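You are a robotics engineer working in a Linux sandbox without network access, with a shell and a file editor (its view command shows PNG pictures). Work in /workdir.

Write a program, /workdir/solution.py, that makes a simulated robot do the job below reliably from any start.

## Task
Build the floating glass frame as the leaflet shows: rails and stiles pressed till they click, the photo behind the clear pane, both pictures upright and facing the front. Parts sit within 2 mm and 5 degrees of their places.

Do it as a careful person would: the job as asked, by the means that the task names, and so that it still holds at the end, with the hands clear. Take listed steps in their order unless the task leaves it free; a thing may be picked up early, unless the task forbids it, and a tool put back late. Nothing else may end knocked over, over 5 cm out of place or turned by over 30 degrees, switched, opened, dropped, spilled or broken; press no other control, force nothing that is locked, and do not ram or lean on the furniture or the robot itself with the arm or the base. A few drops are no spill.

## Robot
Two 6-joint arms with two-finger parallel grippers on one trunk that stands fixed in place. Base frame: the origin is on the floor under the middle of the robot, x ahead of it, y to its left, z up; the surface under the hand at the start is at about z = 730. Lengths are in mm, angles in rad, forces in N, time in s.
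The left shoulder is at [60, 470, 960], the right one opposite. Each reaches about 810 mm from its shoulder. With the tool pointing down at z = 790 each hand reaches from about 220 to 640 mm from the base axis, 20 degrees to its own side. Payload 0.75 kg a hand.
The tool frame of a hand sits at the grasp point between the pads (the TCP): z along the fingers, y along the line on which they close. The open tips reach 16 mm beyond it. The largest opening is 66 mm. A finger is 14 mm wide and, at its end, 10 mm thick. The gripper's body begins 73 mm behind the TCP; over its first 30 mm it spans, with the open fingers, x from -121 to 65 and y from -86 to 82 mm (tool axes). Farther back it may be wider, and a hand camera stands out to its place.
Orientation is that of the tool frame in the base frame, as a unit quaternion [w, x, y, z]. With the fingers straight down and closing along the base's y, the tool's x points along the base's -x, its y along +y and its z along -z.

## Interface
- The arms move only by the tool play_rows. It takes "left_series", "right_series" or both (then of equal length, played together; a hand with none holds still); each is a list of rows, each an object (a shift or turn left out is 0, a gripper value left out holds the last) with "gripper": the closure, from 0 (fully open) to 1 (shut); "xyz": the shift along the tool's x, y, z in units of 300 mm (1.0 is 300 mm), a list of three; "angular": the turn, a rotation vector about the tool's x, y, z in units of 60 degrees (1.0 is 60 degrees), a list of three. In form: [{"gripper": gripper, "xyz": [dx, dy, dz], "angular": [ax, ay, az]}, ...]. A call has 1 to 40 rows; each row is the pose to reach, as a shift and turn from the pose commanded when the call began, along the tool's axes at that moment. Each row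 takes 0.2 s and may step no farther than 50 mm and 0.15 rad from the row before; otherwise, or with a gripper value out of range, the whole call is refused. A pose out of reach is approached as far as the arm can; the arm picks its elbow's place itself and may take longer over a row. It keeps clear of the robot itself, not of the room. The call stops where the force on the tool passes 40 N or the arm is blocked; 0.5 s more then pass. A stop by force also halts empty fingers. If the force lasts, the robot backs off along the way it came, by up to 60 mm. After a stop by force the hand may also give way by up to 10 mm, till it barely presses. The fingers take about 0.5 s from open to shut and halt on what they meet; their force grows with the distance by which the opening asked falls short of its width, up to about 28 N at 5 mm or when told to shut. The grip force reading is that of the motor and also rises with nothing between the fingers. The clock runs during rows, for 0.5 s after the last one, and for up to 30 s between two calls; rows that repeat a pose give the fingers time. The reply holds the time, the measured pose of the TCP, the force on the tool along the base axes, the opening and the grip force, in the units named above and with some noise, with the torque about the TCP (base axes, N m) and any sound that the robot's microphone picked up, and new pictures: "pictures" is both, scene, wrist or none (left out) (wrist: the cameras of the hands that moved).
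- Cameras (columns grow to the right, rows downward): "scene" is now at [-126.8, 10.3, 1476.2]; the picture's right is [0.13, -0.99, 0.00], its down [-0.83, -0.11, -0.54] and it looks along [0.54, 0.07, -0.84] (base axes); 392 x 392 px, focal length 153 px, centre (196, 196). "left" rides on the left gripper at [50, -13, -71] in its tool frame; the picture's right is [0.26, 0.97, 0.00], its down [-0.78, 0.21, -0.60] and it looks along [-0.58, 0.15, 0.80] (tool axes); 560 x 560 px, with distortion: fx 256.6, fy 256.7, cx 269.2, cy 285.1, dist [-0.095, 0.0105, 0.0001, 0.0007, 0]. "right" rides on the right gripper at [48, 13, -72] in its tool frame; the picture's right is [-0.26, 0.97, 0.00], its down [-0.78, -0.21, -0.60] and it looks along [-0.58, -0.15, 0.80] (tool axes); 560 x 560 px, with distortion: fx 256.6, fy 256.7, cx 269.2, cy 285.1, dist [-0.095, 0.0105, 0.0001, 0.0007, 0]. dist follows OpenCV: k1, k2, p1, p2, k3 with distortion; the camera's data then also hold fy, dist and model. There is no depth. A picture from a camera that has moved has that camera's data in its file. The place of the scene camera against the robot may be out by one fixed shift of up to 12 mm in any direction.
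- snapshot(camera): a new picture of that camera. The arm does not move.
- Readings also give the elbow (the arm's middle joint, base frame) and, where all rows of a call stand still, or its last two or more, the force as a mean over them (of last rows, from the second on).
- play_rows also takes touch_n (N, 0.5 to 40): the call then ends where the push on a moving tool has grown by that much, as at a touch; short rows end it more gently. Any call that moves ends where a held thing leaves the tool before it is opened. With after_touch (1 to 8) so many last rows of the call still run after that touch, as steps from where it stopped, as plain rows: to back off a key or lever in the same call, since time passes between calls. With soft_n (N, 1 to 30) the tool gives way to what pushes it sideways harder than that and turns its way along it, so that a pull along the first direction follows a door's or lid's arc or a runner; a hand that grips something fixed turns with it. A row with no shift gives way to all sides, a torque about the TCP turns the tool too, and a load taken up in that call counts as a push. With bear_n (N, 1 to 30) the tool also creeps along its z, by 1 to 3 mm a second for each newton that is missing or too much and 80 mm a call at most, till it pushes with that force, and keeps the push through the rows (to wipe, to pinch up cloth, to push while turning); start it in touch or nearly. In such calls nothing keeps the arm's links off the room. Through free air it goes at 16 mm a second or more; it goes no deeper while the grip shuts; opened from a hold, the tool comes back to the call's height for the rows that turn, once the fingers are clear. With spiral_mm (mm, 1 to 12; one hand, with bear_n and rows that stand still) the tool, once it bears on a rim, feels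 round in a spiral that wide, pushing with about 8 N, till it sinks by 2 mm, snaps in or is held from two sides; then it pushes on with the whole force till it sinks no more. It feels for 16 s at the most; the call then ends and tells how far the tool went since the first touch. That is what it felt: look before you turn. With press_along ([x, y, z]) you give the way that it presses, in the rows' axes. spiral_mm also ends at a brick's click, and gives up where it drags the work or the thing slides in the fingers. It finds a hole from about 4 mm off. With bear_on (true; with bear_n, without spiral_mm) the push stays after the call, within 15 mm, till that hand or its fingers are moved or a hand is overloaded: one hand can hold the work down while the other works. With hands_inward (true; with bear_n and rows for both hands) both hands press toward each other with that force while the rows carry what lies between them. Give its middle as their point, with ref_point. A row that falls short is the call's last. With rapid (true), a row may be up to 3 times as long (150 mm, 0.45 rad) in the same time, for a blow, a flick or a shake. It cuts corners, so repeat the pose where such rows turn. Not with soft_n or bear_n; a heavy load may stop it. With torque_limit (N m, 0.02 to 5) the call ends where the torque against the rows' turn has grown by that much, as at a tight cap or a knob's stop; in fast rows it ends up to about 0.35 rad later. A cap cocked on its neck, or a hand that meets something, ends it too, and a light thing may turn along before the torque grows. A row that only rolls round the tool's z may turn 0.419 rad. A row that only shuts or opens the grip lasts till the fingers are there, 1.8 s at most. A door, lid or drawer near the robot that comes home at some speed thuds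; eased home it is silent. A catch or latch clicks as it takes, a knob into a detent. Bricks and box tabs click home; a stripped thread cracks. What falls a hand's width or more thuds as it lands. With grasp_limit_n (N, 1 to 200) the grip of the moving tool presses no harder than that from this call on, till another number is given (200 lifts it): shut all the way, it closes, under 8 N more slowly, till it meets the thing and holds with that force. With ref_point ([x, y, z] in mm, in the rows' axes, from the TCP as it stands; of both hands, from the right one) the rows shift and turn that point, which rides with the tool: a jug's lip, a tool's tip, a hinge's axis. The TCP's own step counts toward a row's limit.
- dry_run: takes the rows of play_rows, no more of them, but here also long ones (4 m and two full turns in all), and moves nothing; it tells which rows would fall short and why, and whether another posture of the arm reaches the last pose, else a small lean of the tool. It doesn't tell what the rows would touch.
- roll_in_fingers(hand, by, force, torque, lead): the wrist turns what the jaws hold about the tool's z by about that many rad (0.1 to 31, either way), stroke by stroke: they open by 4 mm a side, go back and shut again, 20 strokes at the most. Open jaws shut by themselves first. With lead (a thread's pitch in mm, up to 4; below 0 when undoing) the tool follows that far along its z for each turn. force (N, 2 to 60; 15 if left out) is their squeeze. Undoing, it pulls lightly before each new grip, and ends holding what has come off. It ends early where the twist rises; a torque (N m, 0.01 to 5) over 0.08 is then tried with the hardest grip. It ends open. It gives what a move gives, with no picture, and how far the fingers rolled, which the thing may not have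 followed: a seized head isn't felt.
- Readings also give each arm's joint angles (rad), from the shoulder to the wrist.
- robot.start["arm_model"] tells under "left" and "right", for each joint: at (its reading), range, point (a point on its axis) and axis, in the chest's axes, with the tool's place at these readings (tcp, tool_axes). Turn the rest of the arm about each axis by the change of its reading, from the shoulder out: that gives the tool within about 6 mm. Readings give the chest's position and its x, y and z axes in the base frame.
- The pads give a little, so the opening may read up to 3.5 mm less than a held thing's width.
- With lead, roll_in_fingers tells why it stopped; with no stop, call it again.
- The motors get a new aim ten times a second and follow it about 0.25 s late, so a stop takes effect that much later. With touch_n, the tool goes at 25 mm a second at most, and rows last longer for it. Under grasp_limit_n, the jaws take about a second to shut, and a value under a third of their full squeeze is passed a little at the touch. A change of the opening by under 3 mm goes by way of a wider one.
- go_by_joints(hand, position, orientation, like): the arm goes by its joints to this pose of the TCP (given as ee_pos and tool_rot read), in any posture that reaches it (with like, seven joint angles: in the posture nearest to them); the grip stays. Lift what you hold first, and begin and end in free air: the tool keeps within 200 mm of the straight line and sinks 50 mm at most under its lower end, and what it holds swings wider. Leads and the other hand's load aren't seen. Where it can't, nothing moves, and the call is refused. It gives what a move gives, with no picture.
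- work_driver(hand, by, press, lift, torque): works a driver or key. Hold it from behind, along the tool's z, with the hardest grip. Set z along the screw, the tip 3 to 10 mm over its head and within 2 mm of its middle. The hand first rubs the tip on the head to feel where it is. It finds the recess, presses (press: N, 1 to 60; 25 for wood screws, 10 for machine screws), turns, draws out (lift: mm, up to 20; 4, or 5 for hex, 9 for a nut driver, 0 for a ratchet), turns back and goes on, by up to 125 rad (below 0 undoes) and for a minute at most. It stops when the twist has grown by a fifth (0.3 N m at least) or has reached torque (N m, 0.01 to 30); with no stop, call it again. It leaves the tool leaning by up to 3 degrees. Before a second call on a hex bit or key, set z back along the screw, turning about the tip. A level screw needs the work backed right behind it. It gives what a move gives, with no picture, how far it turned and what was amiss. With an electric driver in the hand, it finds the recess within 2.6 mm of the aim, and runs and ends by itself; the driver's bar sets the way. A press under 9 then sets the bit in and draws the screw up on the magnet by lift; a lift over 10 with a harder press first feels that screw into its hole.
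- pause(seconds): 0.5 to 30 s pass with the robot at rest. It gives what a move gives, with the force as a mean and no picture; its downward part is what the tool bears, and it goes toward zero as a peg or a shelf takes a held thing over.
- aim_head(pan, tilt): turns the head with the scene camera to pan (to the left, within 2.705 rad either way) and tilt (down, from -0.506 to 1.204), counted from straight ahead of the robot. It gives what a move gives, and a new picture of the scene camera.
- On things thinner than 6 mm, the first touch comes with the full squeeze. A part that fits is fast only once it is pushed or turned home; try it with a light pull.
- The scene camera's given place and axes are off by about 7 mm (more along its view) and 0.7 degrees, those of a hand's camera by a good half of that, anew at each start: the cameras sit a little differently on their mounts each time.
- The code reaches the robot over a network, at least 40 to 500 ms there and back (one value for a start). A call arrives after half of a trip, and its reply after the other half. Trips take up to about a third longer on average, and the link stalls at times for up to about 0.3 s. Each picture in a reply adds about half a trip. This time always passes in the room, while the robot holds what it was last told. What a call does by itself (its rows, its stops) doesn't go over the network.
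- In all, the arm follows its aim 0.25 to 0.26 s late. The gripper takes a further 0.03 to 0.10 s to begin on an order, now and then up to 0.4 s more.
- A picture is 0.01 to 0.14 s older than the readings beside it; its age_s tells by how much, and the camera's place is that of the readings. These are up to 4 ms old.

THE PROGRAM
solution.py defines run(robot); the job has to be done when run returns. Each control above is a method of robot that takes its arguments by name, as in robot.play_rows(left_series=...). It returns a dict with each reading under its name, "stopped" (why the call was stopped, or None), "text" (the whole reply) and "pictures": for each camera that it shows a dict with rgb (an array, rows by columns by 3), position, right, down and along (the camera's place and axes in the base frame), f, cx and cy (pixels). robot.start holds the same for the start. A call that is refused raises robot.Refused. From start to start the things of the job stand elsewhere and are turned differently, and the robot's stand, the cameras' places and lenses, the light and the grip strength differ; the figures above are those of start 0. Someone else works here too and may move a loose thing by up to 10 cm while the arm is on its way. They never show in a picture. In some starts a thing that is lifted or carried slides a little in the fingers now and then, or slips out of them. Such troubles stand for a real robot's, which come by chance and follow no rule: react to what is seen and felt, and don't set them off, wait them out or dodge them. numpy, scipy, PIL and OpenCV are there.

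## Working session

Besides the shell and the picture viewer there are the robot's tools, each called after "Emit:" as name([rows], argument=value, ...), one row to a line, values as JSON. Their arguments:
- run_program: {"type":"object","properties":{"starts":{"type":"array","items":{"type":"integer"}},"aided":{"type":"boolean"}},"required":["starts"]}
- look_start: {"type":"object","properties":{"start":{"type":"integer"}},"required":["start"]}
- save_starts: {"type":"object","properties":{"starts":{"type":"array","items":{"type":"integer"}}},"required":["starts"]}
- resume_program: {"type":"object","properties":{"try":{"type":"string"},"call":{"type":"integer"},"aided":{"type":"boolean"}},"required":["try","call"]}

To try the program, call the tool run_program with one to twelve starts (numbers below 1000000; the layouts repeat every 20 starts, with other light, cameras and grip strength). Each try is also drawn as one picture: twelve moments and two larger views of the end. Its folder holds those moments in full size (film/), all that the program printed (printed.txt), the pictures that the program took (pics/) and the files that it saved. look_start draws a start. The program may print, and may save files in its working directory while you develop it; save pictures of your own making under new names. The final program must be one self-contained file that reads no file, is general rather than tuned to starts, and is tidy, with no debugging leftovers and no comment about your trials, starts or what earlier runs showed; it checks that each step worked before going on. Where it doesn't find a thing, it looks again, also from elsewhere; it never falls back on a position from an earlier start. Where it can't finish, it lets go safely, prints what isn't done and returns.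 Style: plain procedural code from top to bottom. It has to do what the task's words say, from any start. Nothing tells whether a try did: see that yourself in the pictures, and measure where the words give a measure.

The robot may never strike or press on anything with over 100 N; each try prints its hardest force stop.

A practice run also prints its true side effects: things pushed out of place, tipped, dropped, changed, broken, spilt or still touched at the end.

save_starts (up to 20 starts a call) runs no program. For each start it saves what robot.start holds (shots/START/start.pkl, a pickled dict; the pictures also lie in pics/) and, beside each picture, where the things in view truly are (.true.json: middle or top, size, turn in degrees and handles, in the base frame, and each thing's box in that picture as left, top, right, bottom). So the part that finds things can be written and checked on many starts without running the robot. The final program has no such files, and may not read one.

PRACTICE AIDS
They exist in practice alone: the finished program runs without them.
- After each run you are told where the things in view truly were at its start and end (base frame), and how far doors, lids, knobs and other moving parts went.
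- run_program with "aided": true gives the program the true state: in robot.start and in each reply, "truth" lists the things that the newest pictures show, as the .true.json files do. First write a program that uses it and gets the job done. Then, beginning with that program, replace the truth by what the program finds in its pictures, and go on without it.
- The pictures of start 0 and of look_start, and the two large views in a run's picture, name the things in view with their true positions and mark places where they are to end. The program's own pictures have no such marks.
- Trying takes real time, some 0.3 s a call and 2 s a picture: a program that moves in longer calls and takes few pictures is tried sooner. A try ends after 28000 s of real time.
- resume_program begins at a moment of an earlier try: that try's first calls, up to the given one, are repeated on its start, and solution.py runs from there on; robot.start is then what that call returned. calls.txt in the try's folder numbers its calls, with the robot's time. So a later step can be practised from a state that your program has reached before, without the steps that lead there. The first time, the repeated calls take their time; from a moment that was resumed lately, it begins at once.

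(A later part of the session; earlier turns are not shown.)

Emit:
run_program(starts=[102,105,107,109,112,113,116,118,100,106,108,110])

```text
start 102: the program ran to its end; ended at 1127 s after 536 calls; force stops 0; side effects: none; picture: runs/027_start102/film.png
truly, at the start (base frame, mm): sunset photo pane middle [443.0, 290.0, 816.0], turned -90.0 degrees; clear cover pane middle [518.0, 350.0, 816.0], turned -90.0 degrees; backdrop picture middle [538.0, -205.0, 850.0], turned -90.0 degrees; mortised bottom rail middle [402.0, 293.0, 751.0], turned 96.0 degrees; grooved stile middle [368.0, -132.0, 753.0], turned -88.0 degrees; grooved stile middle [360.0, -186.0, 753.0], turned -93.0 degrees; nailed top rail middle [365.0, -270.0, 747.0], turned -2.0 degrees; floating frame parts board middle [425.0, 50.0, 745.0], turned -90.0 degrees; weighted plinth middle [475.0, 50.0, 749.0], turned -90.0 degrees; round foot middle [520.0, -445.0, 739.0], turned -90.0 degrees; tapered stem middle [610.0, -445.0, 741.0], turned -90.0 degrees; finial collar middle [520.0, -525.0, 735.0], turned -90.0 degrees
truly, at the end (base frame, mm): sunset photo pane middle [444.0, 49.0, 844.0], turned -89.0 degrees; clear cover pane middle [441.0, 49.0, 844.0], turned 91.0 degrees; backdrop picture middle [505.0, 50.0, 852.0], turned -89.0 degrees; mortised bottom rail middle [443.0, 49.0, 764.0], turned -89.0 degrees; grooved stile middle [444.0, -8.0, 844.0], turned 91.0 degrees; grooved stile middle [442.0, 106.0, 844.0], turned -90.0 degrees; nailed top rail middle [443.0, 49.0, 922.0], turned 91.0 degrees; round foot middle [520.0, -445.0, 739.0], turned -90.0 degrees; finial collar middle [520.0, -525.0, 735.0], turned -90.0 degrees; ball bead middle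 [520.0, -615.0, 744.0], turned -90.0 degrees
The bottom rail is in its place.
the first stile has slipped out of the fingers; trying again
The first stile is in its place.
the second stile is not where it was; trying again
The second stile is in its place.
The photo pane is in its place.
The clear pane is in its place.
The top rail is in its place.
The backdrop is in its place.

start 105: the program ran to its end; ended at 882 s after 413 calls; force stops 0; side effects: none; picture: runs/027_start105/film.png
truly, at the start (base frame, mm): sunset photo pane middle [443.0, 290.0, 816.0], turned -90.0 degrees; clear cover pane middle [518.0, 350.0, 816.0], turned -90.0 degrees; backdrop picture middle [538.0, -205.0, 850.0], turned -90.0 degrees; mortised bottom rail middle [359.0, 300.0, 751.0], turned -127.0 degrees; grooved stile middle [368.0, -132.0, 753.0], turned -88.0 degrees; grooved stile middle [360.0, -186.0, 753.0], turned -93.0 degrees; nailed top rail middle [365.0, -270.0, 747.0], turned -2.0 degrees; floating frame parts board middle [425.0, 50.0, 745.0], turned -90.0 degrees; weighted plinth middle [475.0, 50.0, 749.0], turned -90.0 degrees; round foot middle [520.0, -445.0, 739.0], turned -90.0 degrees
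truly, at the end (base frame, mm): sunset photo pane middle [446.0, 51.0, 844.0], turned -90.0 degrees; clear cover pane middle [443.0, 50.0, 844.0], turned 90.0 degrees; backdrop picture middle [507.0, 51.0, 852.0], turned -90.0 degrees; mortised bottom rail middle [445.0, 50.0, 764.0], turned 90.0 degrees; grooved stile middle [444.0, -7.0, 844.0], turned 90.0 degrees; grooved stile middle [445.0, 107.0, 844.0], turned 89.0 degrees; nailed top rail middle [445.0, 50.0, 922.0], turned 90.0 degrees; round foot middle [520.0, -445.0, 739.0], turned -90.0 degrees; finial collar middle [520.0, -525.0, 735.0], turned -90.0 degrees; ball bead middle [520.0, -615.0, 744.0], turned -90.0 degrees
the bottom rail is not where it was; trying again
The bottom rail is in its place.
The first stile is in its place.
The second stile is in its place.
The photo pane is in its place.
The clear pane is in its place.
the top rail is not where it was; trying again
The top rail is in its place.
The backdrop is in its place.

start 107: the program ran to its end; ended at 855 s after 402 calls; force stops 0; side effects: none; picture: runs/027_start107/film.png
truly, at the start (base frame, mm): sunset photo pane middle [443.0, 290.0, 816.0], turned -90.0 degrees; clear cover pane middle [518.0, 350.0, 816.0], turned -90.0 degrees; backdrop picture middle [538.0, -205.0, 850.0], turned -90.0 degrees; mortised bottom rail middle [359.0, 303.0, 751.0], turned -51.0 degrees; grooved stile middle [368.0, -132.0, 753.0], turned -88.0 degrees; grooved stile middle [360.0, -186.0, 753.0], turned -93.0 degrees; nailed top rail middle [365.0, -270.0, 747.0], turned -2.0 degrees; weighted plinth middle [475.0, 50.0, 749.0], turned -90.0 degrees; floating frame parts board middle [425.0, 50.0, 745.0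], turned -90.0 degrees; round foot middle [520.0, -445.0, 739.0], turned -90.0 degrees; tapered stem middle [610.0, -445.0, 741.0], turned -90.0 degrees; floating glass frame leaflet middle [753.0, -56.0, 863.0], turned -95.0 degrees; finial collar middle [520.0, -525.0, 735.0], turned -90.0 degrees
truly, at the end (base frame, mm): sunset photo pane middle [443.0, 51.0, 844.0], turned -90.0 degrees; clear cover pane middle [439.0, 51.0, 844.0], turned 91.0 degrees; backdrop picture middle [499.0, 51.0, 852.0], turned -90.0 degrees; mortised bottom rail middle [441.0, 51.0, 764.0], turned -90.0 degrees; grooved stile middle [441.0, 108.0, 844.0], turned 89.0 degrees; grooved stile middle [441.0, -6.0, 844.0], turned 91.0 degrees; nailed top rail middle [441.0, 51.0, 922.0], turned 90.0 degrees; round foot middle [520.0, -445.0, 739.0], turned -90.0 degrees; finial collar middle [520.0, -525.0, 735.0], turned -90.0 degrees; ball bead middle [520.0, -615.0, 744.0], turned -90.0 degrees
The bottom rail is in its place.
The first stile is in its place.
The second stile is in its place.
The photo pane is in its place.
The clear pane is in its place.
The top rail is in its place.
The backdrop is in its place.

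start 109: the program ran to its end; ended at 831 s after 412 calls; force stops 0; side effects: none; picture: runs/027_start109/film.png
truly, at the start (base frame, mm): sunset photo pane middle [493.0, 340.0, 816.0], turned -90.0 degrees; clear cover pane middle [568.0, 400.0, 816.0], turned -90.0 degrees; backdrop picture middle [588.0, -155.0, 850.0], turned -90.0 degrees; mortised bottom rail middle [368.0, 353.0, 751.0], turned 150.0 degrees; grooved stile middle [418.0, -82.0, 753.0], turned -88.0 degrees; grooved stile middle [410.0, -136.0, 753.0], turned -93.0 degrees; nailed top rail middle [415.0, -220.0, 747.0], turned -2.0 degrees; floating frame parts board middle [475.0, 100.0, 745.0], turned -90.0 degrees; weighted plinth middle [525.0, 100.0, 749.0], turned -90.0 degrees
truly, at the end (base frame, mm): sunset photo pane middle [494.0, 104.0, 844.0], turned -90.0 degrees; clear cover pane middle [491.0, 105.0, 844.0], turned 90.0 degrees; backdrop picture middle [555.0, 104.0, 852.0], turned -90.0 degrees; mortised bottom rail middle [493.0, 105.0, 764.0], turned 90.0 degrees; grooved stile middle [493.0, 48.0, 844.0], turned 90.0 degrees; grooved stile middle [493.0, 162.0, 844.0], turned 89.0 degrees; nailed top rail middle [493.0, 105.0, 922.0], turned -90.0 degrees; round foot middle [570.0, -395.0, 739.0], turned -90.0 degrees; finial collar middle [570.0, -475.0, 735.0], turned -90.0 degrees
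The bottom rail is in its place.
The first stile is in its place.
The second stile is in its place.
The photo pane is in its place.
The clear pane is in its place.
The top rail is in its place.
the backdrop is not where it was; trying again
the backdrop is not where it was; trying again
the backdrop is not where it was; trying again
The backdrop is in its place.

start 112: the program ran to its end; ended at 1030 s after 473 calls; force stops 0; side effects: none; picture: runs/027_start112/film.png
truly, at the start (base frame, mm): sunset photo pane middle [443.0, 340.0, 816.0], turned -90.0 degrees; clear cover pane middle [518.0, 400.0, 816.0], turned -90.0 degrees; backdrop picture middle [538.0, -155.0, 850.0], turned -90.0 degrees; mortised bottom rail middle [371.0, 333.0, 751.0], turned 108.0 degrees; grooved stile middle [368.0, -82.0, 753.0], turned -88.0 degrees; grooved stile middle [360.0, -136.0, 753.0], turned -93.0 degrees; nailed top rail middle [380.0, -237.0, 747.0], turned -145.0 degrees; floating frame parts board middle [425.0, 100.0, 745.0], turned -90.0 degrees; weighted plinth middle [475.0, 100.0, 749.0], turned -90.0 degrees
truly, at the end (base frame, mm): sunset photo pane middle [445.0, 103.0, 844.0], turned -93.0 degrees; clear cover pane middle [442.0, 103.0, 844.0], turned 87.0 degrees; backdrop picture middle [505.0, 101.0, 852.0], turned -93.0 degrees; mortised bottom rail middle [443.0, 103.0, 764.0], turned 87.0 degrees; grooved stile middle [446.0, 160.0, 844.0], turned 87.0 degrees; grooved stile middle [441.0, 46.0, 844.0], turned 87.0 degrees; nailed top rail middle [443.0, 103.0, 922.0], turned 87.0 degrees; round foot middle [520.0, -395.0, 739.0], turned -90.0 degrees; finial collar middle [520.0, -475.0, 735.0], turned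 -90.0 degrees; ball bead middle [520.0, -565.0, 744.0], turned -90.0 degrees
The bottom rail is in its place.
The first stile is in its place.
The second stile is in its place.
The photo pane is in its place.
The clear pane is in its place.
The top rail is in its place.
The backdrop is in its place.

start 113: the program ran to its end; ended at 997 s after 431 calls; force stops 0; side effects: none; picture: runs/027_start113/film.png
truly, at the start (base frame, mm): sunset photo pane middle [543.0, 290.0, 816.0], turned -90.0 degrees; clear cover pane middle [618.0, 350.0, 816.0], turned -90.0 degrees; backdrop picture middle [638.0, -205.0, 850.0], turned -90.0 degrees; mortised bottom rail middle [435.0, 290.0, 751.0], turned -86.0 degrees; grooved stile middle [468.0, -132.0, 753.0], turned -88.0 degrees; grooved stile middle [460.0, -186.0, 753.0], turned -93.0 degrees; nailed top rail middle [465.0, -270.0, 747.0], turned -2.0 degrees; floating frame parts board middle [525.0, 50.0, 745.0], turned -90.0 degrees; weighted plinth middle [575.0, 50.0, 749.0], turned -90.0 degrees
truly, at the end (base frame, mm): sunset photo pane middle [543.0, 53.0, 844.0], turned -90.0 degrees; clear cover pane middle [540.0, 52.0, 844.0], turned -90.0 degrees; backdrop picture middle [607.0, 52.0, 852.0], turned -90.0 degrees; mortised bottom rail middle [542.0, 53.0, 764.0], turned -90.0 degrees; grooved stile middle [542.0, 110.0, 844.0], turned 90.0 degrees; grooved stile middle [542.0, -4.0, 844.0], turned 92.0 degrees; nailed top rail middle [542.0, 53.0, 922.0], turned 90.0 degrees
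The bottom rail is in its place.
The first stile is in its place.
The second stile is in its place.
The photo pane is in its place.
The clear pane is in its place.
The top rail is in its place.
the backdrop is not where it was; trying again
the backdrop is not to be found; trying again
the backdrop is not to be found; trying again
the backdrop is not to be found; trying again
the backdrop is not to be found; trying again
the backdrop is not to be found; trying again
the backdrop is not to be found; trying again
the backdrop is not to be found; trying again
Giving up: the backdrop could not be fitted. Not fitted: backdrop.

start 116: the program ran to its end; ended at 835 s after 416 calls; force stops 0; side effects: none; picture: runs/027_start116/film.png
truly, at the start (base frame, mm): sunset photo pane middle [493.0, 340.0, 816.0], turned -90.0 degrees; clear cover pane middle [568.0, 400.0, 816.0], turned -90.0 degrees; backdrop picture middle [588.0, -155.0, 850.0], turned -90.0 degrees; mortised bottom rail middle [385.0, 340.0, 751.0], turned -86.0 degrees; grooved stile middle [418.0, -82.0, 753.0], turned -88.0 degrees; grooved stile middle [410.0, -136.0, 753.0], turned -93.0 degrees; nailed top rail middle [411.0, -236.0, 747.0], turned 46.0 degrees; floating frame parts board middle [475.0, 100.0, 745.0], turned -90.0 degrees; weighted plinth middle [525.0, 100.0, 749.0], turned -90.0 degrees; round foot middle [570.0, -395.0, 739.0], turned -90.0 degrees; tapered stem middle [660.0, -395.0, 741.0], turned -90.0 degrees
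truly, at the end (base frame, mm): sunset photo pane middle [497.0, 100.0, 844.0], turned -90.0 degrees; clear cover pane middle [494.0, 100.0, 844.0], turned 90.0 degrees; backdrop picture middle [558.0, 99.0, 852.0], turned -90.0 degrees; mortised bottom rail middle [496.0, 100.0, 764.0], turned -90.0 degrees; grooved stile middle [496.0, 43.0, 844.0], turned 91.0 degrees; grooved stile middle [496.0, 157.0, 844.0], turned 87.0 degrees; nailed top rail middle [496.0, 100.0, 922.0], turned -90.0 degrees; round foot middle [570.0, -395.0, 739.0], turned -90.0 degrees; finial collar middle [570.0, -475.0, 735.0], turned -90.0 degrees
The bottom rail is in its place.
The first stile is in its place.
The second stile is in its place.
The photo pane is in its place.
The clear pane is in its place.
the top rail has slipped out of the fingers; trying again
the top rail has slipped out of the fingers; trying again
The top rail is in its place.
The backdrop is in its place.

start 118: the program ran to its end; ended at 1056 s after 414 calls; force stops 0; side effects: none; picture: runs/027_start118/film.png
truly, at the start (base frame, mm): sunset photo pane middle [443.0, 290.0, 816.0], turned -90.0 degrees; clear cover pane middle [518.0, 350.0, 816.0], turned -90.0 degrees; backdrop picture middle [538.0, -205.0, 850.0], turned -90.0 degrees; mortised bottom rail middle [335.0, 290.0, 751.0], turned -86.0 degrees; grooved stile middle [368.0, -132.0, 753.0], turned -88.0 degrees; grooved stile middle [360.0, -186.0, 753.0], turned -93.0 degrees; nailed top rail middle [365.0, -270.0, 747.0], turned -2.0 degrees; floating frame parts board middle [425.0, 50.0, 745.0], turned -90.0 degrees; weighted plinth middle [475.0, 50.0, 749.0], turned -90.0 degrees; floating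 glass frame leaflet middle [747.0, 86.0, 863.0], turned -86.0 degrees
truly, at the end (base frame, mm): sunset photo pane middle [444.0, 52.0, 844.0], turned -91.0 degrees; clear cover pane middle [441.0, 52.0, 844.0], turned 89.0 degrees; backdrop picture middle [505.0, 52.0, 852.0], turned -90.0 degrees; mortised bottom rail middle [443.0, 52.0, 764.0], turned -91.0 degrees; grooved stile middle [443.0, 109.0, 844.0], turned 89.0 degrees; grooved stile middle [442.0, -5.0, 844.0], turned 91.0 degrees; nailed top rail middle [443.0, 52.0, 922.0], turned 89.0 degrees; round foot middle [520.0, -445.0, 739.0], turned -90.0 degrees; finial collar middle [520.0, -525.0, 735.0], turned -90.0 degrees; ball bead middle [520.0, -615.0, 744.0], turned -90.0 degrees
The bottom rail is in its place.
The first stile is in its place.
The second stile is in its place.
The photo pane is in its place.
The clear pane is in its place.
the top rail is not where it was; trying again
The top rail is in its place.
The backdrop is in its place.

start 100: the program ran to its end; ended at 967 s after 441 calls; force stops 0; side effects: none; picture: runs/027_start100/film.png
truly, at the start (base frame, mm): sunset photo pane middle [443.0, 290.0, 816.0], turned -90.0 degrees; clear cover pane middle [518.0, 350.0, 816.0], turned -90.0 degrees; backdrop picture middle [538.0, -205.0, 850.0], turned -90.0 degrees; mortised bottom rail middle [395.0, 299.0, 751.0], turned -98.0 degrees; grooved stile middle [368.0, -132.0, 753.0], turned -88.0 degrees; grooved stile middle [360.0, -186.0, 753.0], turned -93.0 degrees; nailed top rail middle [412.0, -285.0, 747.0], turned -137.0 degrees; floating frame parts board middle [425.0, 50.0, 745.0], turned -90.0 degrees; weighted plinth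 middle [475.0, 50.0, 749.0], turned -90.0 degrees; floating glass frame leaflet middle [756.0, 41.0, 863.0], turned -86.0 degrees
truly, at the end (base frame, mm): sunset photo pane middle [447.0, 56.0, 844.0], turned -92.0 degrees; clear cover pane middle [443.0, 55.0, 844.0], turned 88.0 degrees; backdrop picture middle [507.0, 54.0, 852.0], turned -91.0 degrees; mortised bottom rail middle [445.0, 56.0, 764.0], turned -92.0 degrees; grooved stile middle [443.0, -1.0, 844.0], turned 89.0 degrees; grooved stile middle [447.0, 113.0, 844.0], turned 89.0 degrees; nailed top rail middle [445.0, 56.0, 922.0], turned 88.0 degrees; round foot middle [520.0, -445.0, 739.0], turned -90.0 degrees; finial collar middle [520.0, -525.0, 735.0], turned -90.0 degrees; ball bead middle [520.0, -615.0, 744.0], turned -90.0 degrees
The bottom rail is in its place.
The first stile is in its place.
The second stile is in its place.
The photo pane is in its place.
The clear pane is in its place.
the top rail has slipped out of the fingers; trying again
The top rail is in its place.
The backdrop is in its place.

start 106: the program ran to its end; ended at 1113 s after 500 calls; force stops 0; side effects: none; picture: runs/027_start106/film.png
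truly, at the start (base frame, mm): sunset photo pane middle [493.0, 340.0, 816.0], turned -90.0 degrees; clear cover pane middle [568.0, 400.0, 816.0], turned -90.0 degrees; backdrop picture middle [588.0, -155.0, 850.0], turned -90.0 degrees; mortised bottom rail middle [407.0, 342.0, 751.0], turned 154.0 degrees; grooved stile middle [418.0, -82.0, 753.0], turned -88.0 degrees; grooved stile middle [410.0, -136.0, 753.0], turned -93.0 degrees; nailed top rail middle [415.0, -220.0, 747.0], turned -2.0 degrees
truly, at the end (base frame, mm): sunset photo pane middle [498.0, 102.0, 844.0], turned -89.0 degrees; clear cover pane middle [494.0, 101.0, 844.0], turned 91.0 degrees; backdrop picture middle [554.0, 102.0, 852.0], turned -89.0 degrees; mortised bottom rail middle [496.0, 102.0, 764.0], turned 91.0 degrees; grooved stile middle [495.0, 159.0, 844.0], turned 89.0 degrees; grooved stile middle [497.0, 45.0, 844.0], turned 93.0 degrees; nailed top rail middle [496.0, 102.0, 922.0], turned -89.0 degrees; round foot middle [570.0, -395.0, 739.0], turned -90.0 degrees; finial collar middle [570.0, -475.0, 735.0], turned -90.0 degrees
the bottom rail has slipped out of the fingers; trying again
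the bottom rail is not where it was; trying again
The bottom rail is in its place.
The first stile is in its place.
The second stile is in its place.
The photo pane is in its place.
The clear pane is in its place.
The top rail is in its place.
The backdrop leans a little in its slot.
The backdrop is in its place.

start 108: the program ran to its end; ended at 297 s after 88 calls; force stops 0; side effects: none; picture: runs/027_start108/film.png
truly, at the start (base frame, mm): sunset photo pane middle [443.0, 390.0, 816.0], turned -90.0 degrees; clear cover pane middle [518.0, 450.0, 816.0], turned -90.0 degrees; backdrop picture middle [538.0, -105.0, 850.0], turned -90.0 degrees; mortised bottom rail middle [317.0, 408.0, 751.0], turned 146.0 degrees; grooved stile middle [368.0, -32.0, 753.0], turned -88.0 degrees; grooved stile middle [360.0, -86.0, 753.0], turned -93.0 degrees; nailed top rail middle [365.0, -170.0, 747.0], turned -2.0 degrees; floating frame parts board middle [425.0, 150.0, 745.0], turned -90.0 degrees; weighted plinth middle [475.0, 150.0, 749.0], turned -90.0 degrees; round foot middle [520.0, -345.0, 739.0], turned -90.0 degrees; finial collar middle [520.0, -425.0, 735.0], turned -90.0 degrees; tapered stem middle [610.0, -345.0, 741.0], turned -90.0 degrees
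truly, at the end (base frame, mm): sunset photo pane middle [443.0, 390.0, 816.0], turned -90.0 degrees; clear cover pane middle [518.0, 450.0, 816.0], turned -90.0 degrees; backdrop picture middle [537.0, -105.0, 850.0], turned -90.0 degrees; mortised bottom rail middle [447.0, 151.0, 764.0], turned 90.0 degrees; grooved stile middle [368.0, -32.0, 753.0], turned -88.0 degrees; grooved stile middle [403.0, -89.0, 748.0], turned -177.0 degrees; nailed top rail middle [365.0, -170.0, 747.0], turned -2.0 degrees; finial collar middle [520.0, -425.0, 735.0], turned -90.0 degrees; ball bead middle [520.0, -515.0, 744.0], turned -90.0 degrees; round foot middle [520.0, -345.0, 739.0], turned -90.0 degrees; spacer ring middle [520.0, -595.0, 734.0], turned -90.0 degrees; candle cup middle [610.0, -425.0, 747.0], turned -90.0 degrees
The bottom rail is in its place.
the first stile has slipped out of the fingers; trying again
the first stile has slipped out of the fingers; trying again
no grip on the first stile leads to its place; trying again
no grip on the first stile leads to its place; trying again
no grip on the first stile leads to its place; trying again
no grip on the first stile leads to its place; trying again
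no grip on the first stile leads to its place; trying again
no grip on the first stile leads to its place; trying again
Giving up: the first stile could not be fitted. Not fitted: first stile, second stile, photo pane, clear pane, top rail, backdrop.

start 110: the program ran to its end; ended at 789 s after 366 calls; force stops 0; side effects: none; picture: runs/027_start110/film.png
truly, at the start (base frame, mm): sunset photo pane middle [443.0, 240.0, 816.0], turned -90.0 degrees; clear cover pane middle [518.0, 300.0, 816.0], turned -90.0 degrees; backdrop picture middle [538.0, -255.0, 850.0], turned -90.0 degrees; mortised bottom rail middle [346.0, 254.0, 751.0], turned -5.0 degrees; grooved stile middle [368.0, -182.0, 753.0], turned -88.0 degrees; grooved stile middle [360.0, -236.0, 753.0], turned -93.0 degrees; nailed top rail middle [365.0, -320.0, 747.0], turned -2.0 degrees; round foot middle [520.0, -495.0, 739.0], turned -90.0 degrees; floating frame parts board middle [425.0, 0.0, 745.0], turned -90.0 degrees; weighted plinth middle [475.0, 0.0, 749.0], turned -90.0 degrees; tapered stem middle [610.0, -495.0, 741.0], turned -90.0 degrees; finial collar middle [520.0, -575.0, 735.0], turned -90.0 degrees; candle cup middle [610.0, -575.0, 747.0], turned -90.0 degrees; spool spindle middle [700.0, -495.0, 745.0], turned -90.0 degrees; ball bead middle [520.0, -665.0, 744.0], turned -90.0 degrees
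truly, at the end (base frame, mm): sunset photo pane middle [446.0, 1.0, 844.0], turned -90.0 degrees; clear cover pane middle [443.0, 1.0, 844.0], turned -90.0 degrees; backdrop picture middle [507.0, 2.0, 852.0], turned -90.0 degrees; mortised bottom rail middle [445.0, 1.0, 764.0], turned -90.0 degrees; grooved stile middle [444.0, 58.0, 844.0], turned 89.0 degrees; grooved stile middle [445.0, -56.0, 844.0], turned 92.0 degrees; nailed top rail middle [445.0, 1.0, 922.0], turned 91.0 degrees; round foot middle [520.0, -495.0, 739.0], turned -90.0 degrees; finial collar middle [520.0, -575.0, 735.0], turned -90.0 degrees
The bottom rail is in its place.
The first stile is in its place.
the second stile is not where it was; trying again
The second stile is in its place.
The photo pane is in its place.
The clear pane is in its place.
The top rail is in its place.
The backdrop is in its place.
```

```bash
cd /workdir; for r in runs/027*; do echo -n "$r: "; grep -E "TOP|RESULT let_go backdrop|PRINT.*backdrop" $r/log.txt | sed -E 's/^\[[^]]*\] //; s/RESULT let_go backdrop None/|/; s/TOP //; s/PRINT.*(not where|leans|be found).*/(\1)/; s/PRINT.*//' | tr '\n' ' '; echo; done; for p in "bottom rail" "first stile" "second stile" "photo pane" "clear pane" "top rail" backdrop; do echo -n "$p: "; for r in runs/027_*; do echo -n "$(grep "RESULT enter $p" $r/log.txt | sed -E 's/.* (T|F)[a-z]+$/\1/' | tr -d '\n') "; done; echo; done
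```

```text
runs/027_start100: 0.9 | 0.0  
runs/027_start102: 0.8 | 0.2  
runs/027_start105: 1.6 0.5 | 0.4  
runs/027_start106: 0.1 | 6.3 5.1 -2.0 -2.8 -8.0 | -10.2 -10.3 -2.0 -2.6 -1.6 | 8.0 8.4 -1.9 -1.6 -5.9 | -8.7 | (leans)  
runs/027_start107: 1.8 0.2 | -3.1 -10.5 -0.1 | -0.0  
runs/027_start108:  
runs/027_start109: (not where) (not where) (not where) 1.2 1.2 | 0.4  
runs/027_start110: 0.3 | 0.5  
runs/027_start112: 1.2 0.6 | -7.3 -7.5 1.1 | 7.9 7.3 0.3 | 0.3  
runs/027_start113: -0.2 | 4.3 (not where) (be found) (be found) (be found) (be found) (be found) (be found) (be found)  
runs/027_start116: 0.7 | -9.9 -9.9 0.2 | 0.2  
runs/027_start118: -0.4 | -9.5 -9.1 1.1 | 4.0 4.1 2.0 0.4 | 0.4  
bottom rail: T T T T T T T T T T T T 
first stile: T T T T T  T T T T T T 
second stile: T T T T T  T T T T T T 
photo pane: FT T T T T  T T T T T T 
clear pane: FT T T T T  T T T T T T 
top rail: T T T T T  T T T T T T 
backdrop: T FFT T T T  T T T T T T 
```

```bash
cd /workdir && ./lg 027_start107 385 410 'innov|LOOK|miss' | cut -c1-200
```

```text
[385 827s] r 3 at [488.56 19.98 949.49] F [-0.3, 0.2, -1.2] op 23.2 
[386 828s] r 1 at [488.76 19.88 949.7] F [5.5, 4.8, 0.1] op 4.7 
[387 829s] r 3 at [488.76 19.78 949.78] F [4.9, 4.3, -0.1] op 4.7 
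[389 829s] plinth moved [-0.69 0.75 -0.06 -0.02 0. 0.21] at [0. 0. 0. 0. 0. 0.] sd [0.47 0.47 0.13 0.03 0.03 0.13]
[389 829s] backdrop moved [-1.03 -0.11 0.34 -0.17 0.06 0.06] at [36.55 -1.54 -12.63 -0.14 -2.89 -0.04] sd [0.3 0.53 0.35 0.14 0.08 0.11]
[389 829s] REL backdrop low [0.4 -1.5 1.] z [1.3 1.5 1.7] rot [-0.1 -2.9 -0.] plinth [462.9 54.9]
[389 829s] TOP -10.5
[390 833s] r 8 at [498.12 20.02 953.49] F [-6.7, -6.3, -2.3] op 4.7 
[390 833s] FOOT low [0.7 -0.4 3.8] high [1.2 -0.4 3.9]
[391 834s] r 3 at [498.39 20.11 954.88] F [-4.9, -3.8, -1.8] op 4.7 
[393 834s] backdrop moved [-1.38 0.78 -0.07 0.28 0.37 0.03] at [36.35 0.06 -8.71 0.23 -0.08 -0.08] sd [0.29 0.48 0.34 0.15 0.07 0.1]
[393 834s] REL backdrop low [0. 0.1 4.9] z [4.9 5.7 5.7] rot [0.2 -0.1 -0.1] plinth [462.8 54.8]
[393 834s] TOP -0.1
[393 834s] BEGIN let_go backdrop
[394 837s] r 3 at [498.53 19.99 955.17] F [-3.3, -2.9, -1.5] op 4.7 
[395 838s] r 1 at [498.53 20.29 955.87] F [-3.3, -2.1, -0.6] op 9.1 
[396 840s] l 0 ['seconds'] at [477.93 244.42 919.94] F [-0.7, 0.2, -0.1] op 66.2 
[397 842s] r 1 at [498.26 20.91 956.88] F [1.7, 1.3, -0.3] op 23.1 
[398 844s] r 7 at [497.87 -4.08 983.4] F [5.9, 5.4, 0.9] op 23.1 
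[400 844s] photo pane moved [1.8 -0.05 -0.18 0.06 -0.37 0.01] at [-22.3 -0.21 12.01 -0.12 0.1 0.04] sd [0.31 0.35 0.36 0.18 0.39 0.25]
[400 844s] backdrop moved [-0.53 0.04 -0.34 -0.3 0.14 -0.] at [35.67 0.04 -14.34 -0.3 0.14 -0.] sd [0.19 0.29 0.18 0.09 0.08 0.11]
[400 844s] RESULT let_go backdrop None
[400 844s] TOP -0.0
[400 844s] DONE backdrop [-0.53 0.04 -0.34 -0.3 0.14 -0.] clicks 4
[400 844s] CHECKPOINT in backdrop
[400 844s] PRINT The backdrop is in its place.
[401 849s] l 14 at [314.32 439.19 1095.95] F [2.8, -0.7, 1.7] op 66.2 
[402 854s] r 23 at [301.31 -426.73 1095.59] F [4.4, 1.6, 2.2] op 23.1 
[402 854s] END real 1629 s, cpu 227 s
```

```bash
cd /workdir && ls && wc -l src/*.py && ls dev
```

```text
build.py
dev
lg
lq
lr
ph
pics
resume.txt
runs
shots
solution.py
src
src_v1
src_v2
src_v3
src_v4
start0
tab.py
   78 src/1geo.py
  134 src/2shapes.py
  255 src/3vis.py
  380 src/4arm.py
  335 src/5see.py
  275 src/6act.py
  233 src/7fit.py
   69 src/8main.py
 1759 total
a1.py
a2.py
a3.py
a4.py
a5.py
a6.py
a7.py
b1.py
b2.py
c1.py
c10.py
c11.py
c12.py
c2.py
c3.py
c4.py
c5.py
c6.py
c7.py
c8.py
c9.py
d1.py
d2.py
d3.py
dbg.py
dbg2.py
dims.py
e1.py
e2.py
e3.py
e4.py
e5.py
e6.py
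e7.py
e8.py
ed.py
fake.py
fing.py
g1.py
g2.py
g3.py
g4.py
g5.py
g6.py
g7.py
g8.py
g9.py
geo.py
kin.py
lib0.py
models.py
mounts.pkl
off.py
plot.py
r1.py
shapes.py
sheet.py
show.py
st1.py
st2.py
st3.py
st4.py
st5.py
st6.py
t1.py
t10.py
t11.py
t12.py
t13.py
t14.py
t15.py
t16.py
t2.py
t3.py
t4.py
t5.py
t6.py
t7.py
t8.py
t9.py
vis.py
zoom.py
```

```bash
cd /workdir && cat src/7fit.py
```

```text
# ---------------------------------------------------------------- fitting parts


def foot_corners(name):
    return np.array([(x, y, 1) for x in (-1, 1) for y in (-1, 1)]) * FOOT[name]


def foot_offsets(name):
    """How far the corners of a part's foot are from their places, along the plinth's axes, lowest first."""
    corners, thing = foot_corners(name), THING[name]
    offsets = apply(inv(where(THING["plinth"])) @ where(thing), corners) - apply(thing["goal"], corners)
    return offsets[np.argsort(offsets[:, 2])]


def height_of(name):
    return foot_offsets(name)[:, 2].mean()


def tool_over(hand, name, height, inset=0.0, lean=0.0):
    return tool_for(name, over(hand, name, THING[name]["goal"], height, inset, lean))


def levers(n, points):
    """How points that ride on a node move along the world's axes when the node moves."""
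    T = where(n)
    axes = np.broadcast_to(T[:3, :3], (len(points), 3, 3))
    return np.concatenate([axes, np.cross(apply(inv(T), points)[:, None], axes)], axis=2)


def watch(hand, name, keep_off=()):
    """Take an empty hand to where its camera tells best how a part's foot stands to what it enters."""
    loose = {other: node(where(THING[other]), spread(1.5, 1), form=SHAPES[other])
             for other in (name, *SUPPORTS.get(name, ("plinth",)))}
    built = [thing for other, thing in THING.items() if other not in loose and chain(thing)[0] is THING["plinth"]]
    hiding = [THING[other] for other in STANDS if other != name and THING[other]["parent"] is THING["board"]]
    hiding += robot_nodes()[2 - HANDS.index(hand):][:1]
    part, *supports = loose.values()
    corners = apply(part["T"], foot_corners(name))
    nearest = np.argmin([np.linalg.norm(corners - support["T"][:3, 3], axis=1) for support in supports], axis=0)
    gap = np.concatenate([levers(part, corners)] + [-levers(support, corners) * (nearest == k)[:, None, None]
                                                    for k, support in enumerate(supports)], axis=2)

    def worth(view, own_hand):
        things, free = [part, *supports, *built, *hiding, own_hand], [part, *supports, own_hand["parent"]]
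        edges = visible_edges(view, things)
        useful = edges["plain"] & (edges["owner"] < len(loose) + len(built))
        edges = {key: value[useful] for key, value in edges.items()}
        J = edge_jacobian(view, edges, things, free)
        cov = np.linalg.inv(np.linalg.inv(joint_covariance(free)) + J.T @ (J * edge_trust(edges["line"])[:, None]))
        return -np.log(np.einsum("cij,jk,cik->", gap, cov[:-6, :-6], gap) + 8e3 * np.trace(cov[3:5, 3:5])) / 2

    go_and_face(hand, corners.mean(0), (50, 230), worth, keep_off)


def look_at_work(name, shaken=True):
    """Look at a held part with both cameras; after contact it, and the plinth, may have shifted."""
    if shaken:
        loosen(name, 1, 1.5)
        loosen("plinth", 1.2, .4)
    sunk = name == "clear pane" and height_of(name) < ENTRY[name] - 20    # in front of the photo it hardly shows
    if not shows((interpret(snapshots(HANDS)) if sunk else look_at_held(HANDS, name))["plinth"]):
        loosen("plinth", 4, 1.5)
        if not look(HANDS, ["plinth"]):
            raise Missing("plinth", "is not where it was")


def carry_over(hand, name):
    """Carry a held part over its seat and set the other hand to watch."""
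    thing = THING[name]
    cost, thing["goal"] = fitting(hand, name, (0, inv(thing["T"]), ARM[hand]["width"]), seat_scene(name), False)
    if cost == np.inf:
        raise Trouble(f"the grip on the {name} does not suit its place")
    stages = ((ENTRY[name] + 24, 1, 1), (ENTRY[name], 1, 1), (ENTRY[name] - 6,), (RELEASE.get(name, 0),))
    postures = [angles(ARM[hand]["geometry"], tool_over(hand, name, *stage)) for stage in stages]
    make_way(hand, postures)
    travel(hand, postures[0])
    watch(OTHER[hand], name, [solid for q in postures[1:] for solid in arm_solids(hand, q)])
    look_at_work(name)


def hover(hand, name, height, aside=(0, 0)):
    """Hold a part ready to enter its seat, by small corrections in free air. Returns whether it was there already."""
    T = shift(*aside) @ tool_over(hand, name, height, 1, 1)
    aimed = apply(T @ THING[name]["T"], foot_corners(name))
    allowed = [*np.clip(np.multiply(TACTICS[name]["inset"], .4), .45, 1.5), 2] + .2 * (aimed - aimed.min(0))[:, 2:]
    for attempt in range(10):
        miss = (apply(where(THING[name]), foot_corners(name)) - aimed) @ where(THING["plinth"])[:3, :3]
        if (np.abs(miss) < allowed * (1.3 if attempt == 0 else .9 + attempt / 10)).all():
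            return attempt == 0
        glide(hand, T, 3)
    return False


def press(hand, name, steps, jiggle=0.0):
    """Push a held part through its foot, in steps of (tool pose, force along the plinth's axes)."""
    axes = where(THING["plinth"])[:3, :3]
    bear(hand, [(T, axes @ force) for T, force in steps], apply(THING[name]["T"], FOOT[name] * Z), jiggle)


def probe(hand, name):
    """Feel a part's leading corner into a narrow gap: set it down lightly; where it is held up, lift and aim anew."""
    entry = ENTRY[name]
    for attempt in range(6):
        glide(hand, tool_over(hand, name, entry - 2.5, 1, 1), 1.5, touching=True)
        reached = foot_offsets(name)[0, 2]
        if reached > entry - 4:
            glide(hand, tool_over(hand, name, max(min(reached, entry) - 3, entry - 5.5), 1, 1), 1.5, touching=True)
        if foot_offsets(name)[0, 2] < entry - 2:
            return True
        glide(hand, shift(z=6) @ tool(hand), 3)
        if attempt % 2:
            look_at_work(name)
        hover(hand, name, entry + 5, RNG.normal(0, .15 * attempt, 2))
    return False


def enter(hand, name):
    """Get a part's foot into its seat: one corner first, well inside, then slid to the walls till the rest drops in."""
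    tactics, entry, corner = TACTICS[name], ENTRY[name], leading_corner(hand, name)
    clear, rest, down = entry + (11 if name in PANES else 5), entry - tactics["dip"], tactics["push"][2]
    glide(hand, tool_over(hand, name, clear + 5, 1, 1), 5)
    for _ in range(3):
        look_at_work(name, False)
        if hover(hand, name, clear):
            break
    if down:
        heights = [*np.linspace(clear, rest, 5)[1:], rest]
        press(hand, name, [(tool_over(hand, name, z, 1, 1), -down * Z * (z == rest)) for z in heights])
    elif not probe(hand, name):
        return False
    for strength in (1, 1.6, 2.3):
        x, y = strength * corner * tactics["push"][:2]
        lower, steps = entry - (8 if name in PANES else 6), []
        for t in (.35, .7, 1, 1, 1, 1) if x else ():
            steps.append((tool_over(hand, name, rest, (1 - t, 1), 1), [t * x, 0, -down]))
        for t in (.35, .7, 1, 1, 1, 1, 1) if y else ():
            steps.append((tool_over(hand, name, rest, (x == 0, 1 - t), 1), [x, t * y, -down]))
        for t in (.2, .4, .6, .8, 1, 1, 1, 1):
            steps.append((tool_over(hand, name, rest + (lower - rest) * t, (x == 0, 0), 1 - (1 - LAST_LEAN) * t),
                          [.7 * x, .7 * y, -down - 1.5]))
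        press(hand, name, steps, 1 if down else .6)
        look_at_work(name)
        offsets = foot_offsets(name)
        if (offsets[0, :2] * corner > [1.8 if name == "clear pane" else 3.5, 4.5 if name in PANES else 2.5]).any():
            return False    # it has slid past its seat
        if offsets[2, 2] < entry - 1.5:
            return True
        if not y:
            return False
    return False


def push_home(hand, name, clicks):
    """Straighten a part that has entered its seat, and push it down to its place; rails and stiles till they click."""
    end, lean, stalls, seen_at = RELEASE.get(name, 0), LAST_LEAN, 0, height_of(name)
    sideways = .3 * leading_corner(hand, name) * TACTICS[name]["push"][:2]
    while ROBOT["clicks"] <= clicks and stalls < 3 and (lean or height_of(name) > end + 1.5 + 2 * (stalls > 0)):
        height, shares = height_of(name), (.15, .3, .5, .7, .85, 1, 1, 1, 1) if lean or stalls else (.35, .7, 1, 1)
        force = [*sideways * [lean > 0 or name in PANES, lean > 0], -2 - stalls]
        steps = [(tool_over(hand, name, height + max(-8, end - height) * t, (name == "photo pane", 0), lean * (1 - t)),
                  force) for t in shares]
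        press(hand, name, steps, .8 if lean or stalls else 0)
        if lean or height_of(name) > height - 1 or height_of(name) < max(seen_at - 35, end + 1.5):
            look_at_work(name)
            seen_at = height_of(name)
        lean, stalls = 0, stalls + 1 if height_of(name) > height - 1 else 0
    if name in RAILS + STILES:
        snap_in(hand, name, 3 if name == "top rail" else clicks)    # the top rail presses every joint home
        return height_of(name) < 5
    return height_of(name) < end + 3.5


def snap_in(hand, name, clicks):
    """Press a part ever harder till more than so many clicks have been heard, or harder than any joint needs."""
    for force in (7, 11, 15, 19):
        if ROBOT["clicks"] > clicks and height_of(name) < 2.5:
            return
        press(hand, name, [(tool_over(hand, name, min(height_of(name), 1)), -force * Z)] * 6, .6)
        look_at_work(name)


def let_go(hand, name):
    """Leave a part in its seat and see that it stays there."""
    ease_off(hand)
    lodge(THING[name], THING["plinth"], THING[name]["goal"], *PLAY[name])
    if name == "backdrop":    # it comes to rest between the fingers instead of tipping against the slot's side
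        set_grip(hand, ARM[hand]["width"] + 4)
        call("pause", seconds=1.5)
    draw_back(hand, ARM[hand]["width"] + SPARE)
    loosen("plinth", 1.2, .4)
    for _ in range(3):
        if look(HANDS, [name]):
            return
        watch(OTHER[hand], name)
    raise Missing(name, "does not show in its seat")


def top_offset(name):
    """How far the top of a standing part is from its place, across the part."""
    return apply(inv(where(THING["plinth"]) @ PLACES[name]) @ where(THING[name]), SHAPES[name]["bulk"][0][7] * Z)[0]


def leave_upright(hand, name):
    """Let go of a part so that it stands upright in a slot in which it could lean; take hold again if it does."""
    G, width = inv(THING[name]["T"]), ARM[hand]["width"]
    for _ in range(4):
        for _ in range(4):
            ease_off(hand)
            look_at_work(name)
            if abs(top_offset(name)) < 1.2:
                break
            glide(hand, tool_over(hand, name, min(height_of(name), 1) - .5), 2, touching=True)
        let_go(hand, name)
        if abs(top_offset(name)) < 2.5:
            return
        take_hold(hand, name, G, width + .8)
    let_go(hand, name)
    print(f"The {name} leans a little in its slot.")


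def fit_in(hand, name):
    """Put a held part into its place and let go of it."""
    carry_over(hand, name)
    for _ in range(4):
        clicks = ROBOT["clicks"]
        if (enter(hand, name) or ROBOT["clicks"] > clicks) and push_home(hand, name, clicks):
            return leave_upright(hand, name) if name == "backdrop" else let_go(hand, name)
        ease_off(hand)
        glide(hand, shift(z=ENTRY[name] + 14 - foot_offsets(name)[0, 2]) @ tool(hand), 5)
        look_at_work(name)
    raise Trouble(f"the {name} does not go into its seat")
```

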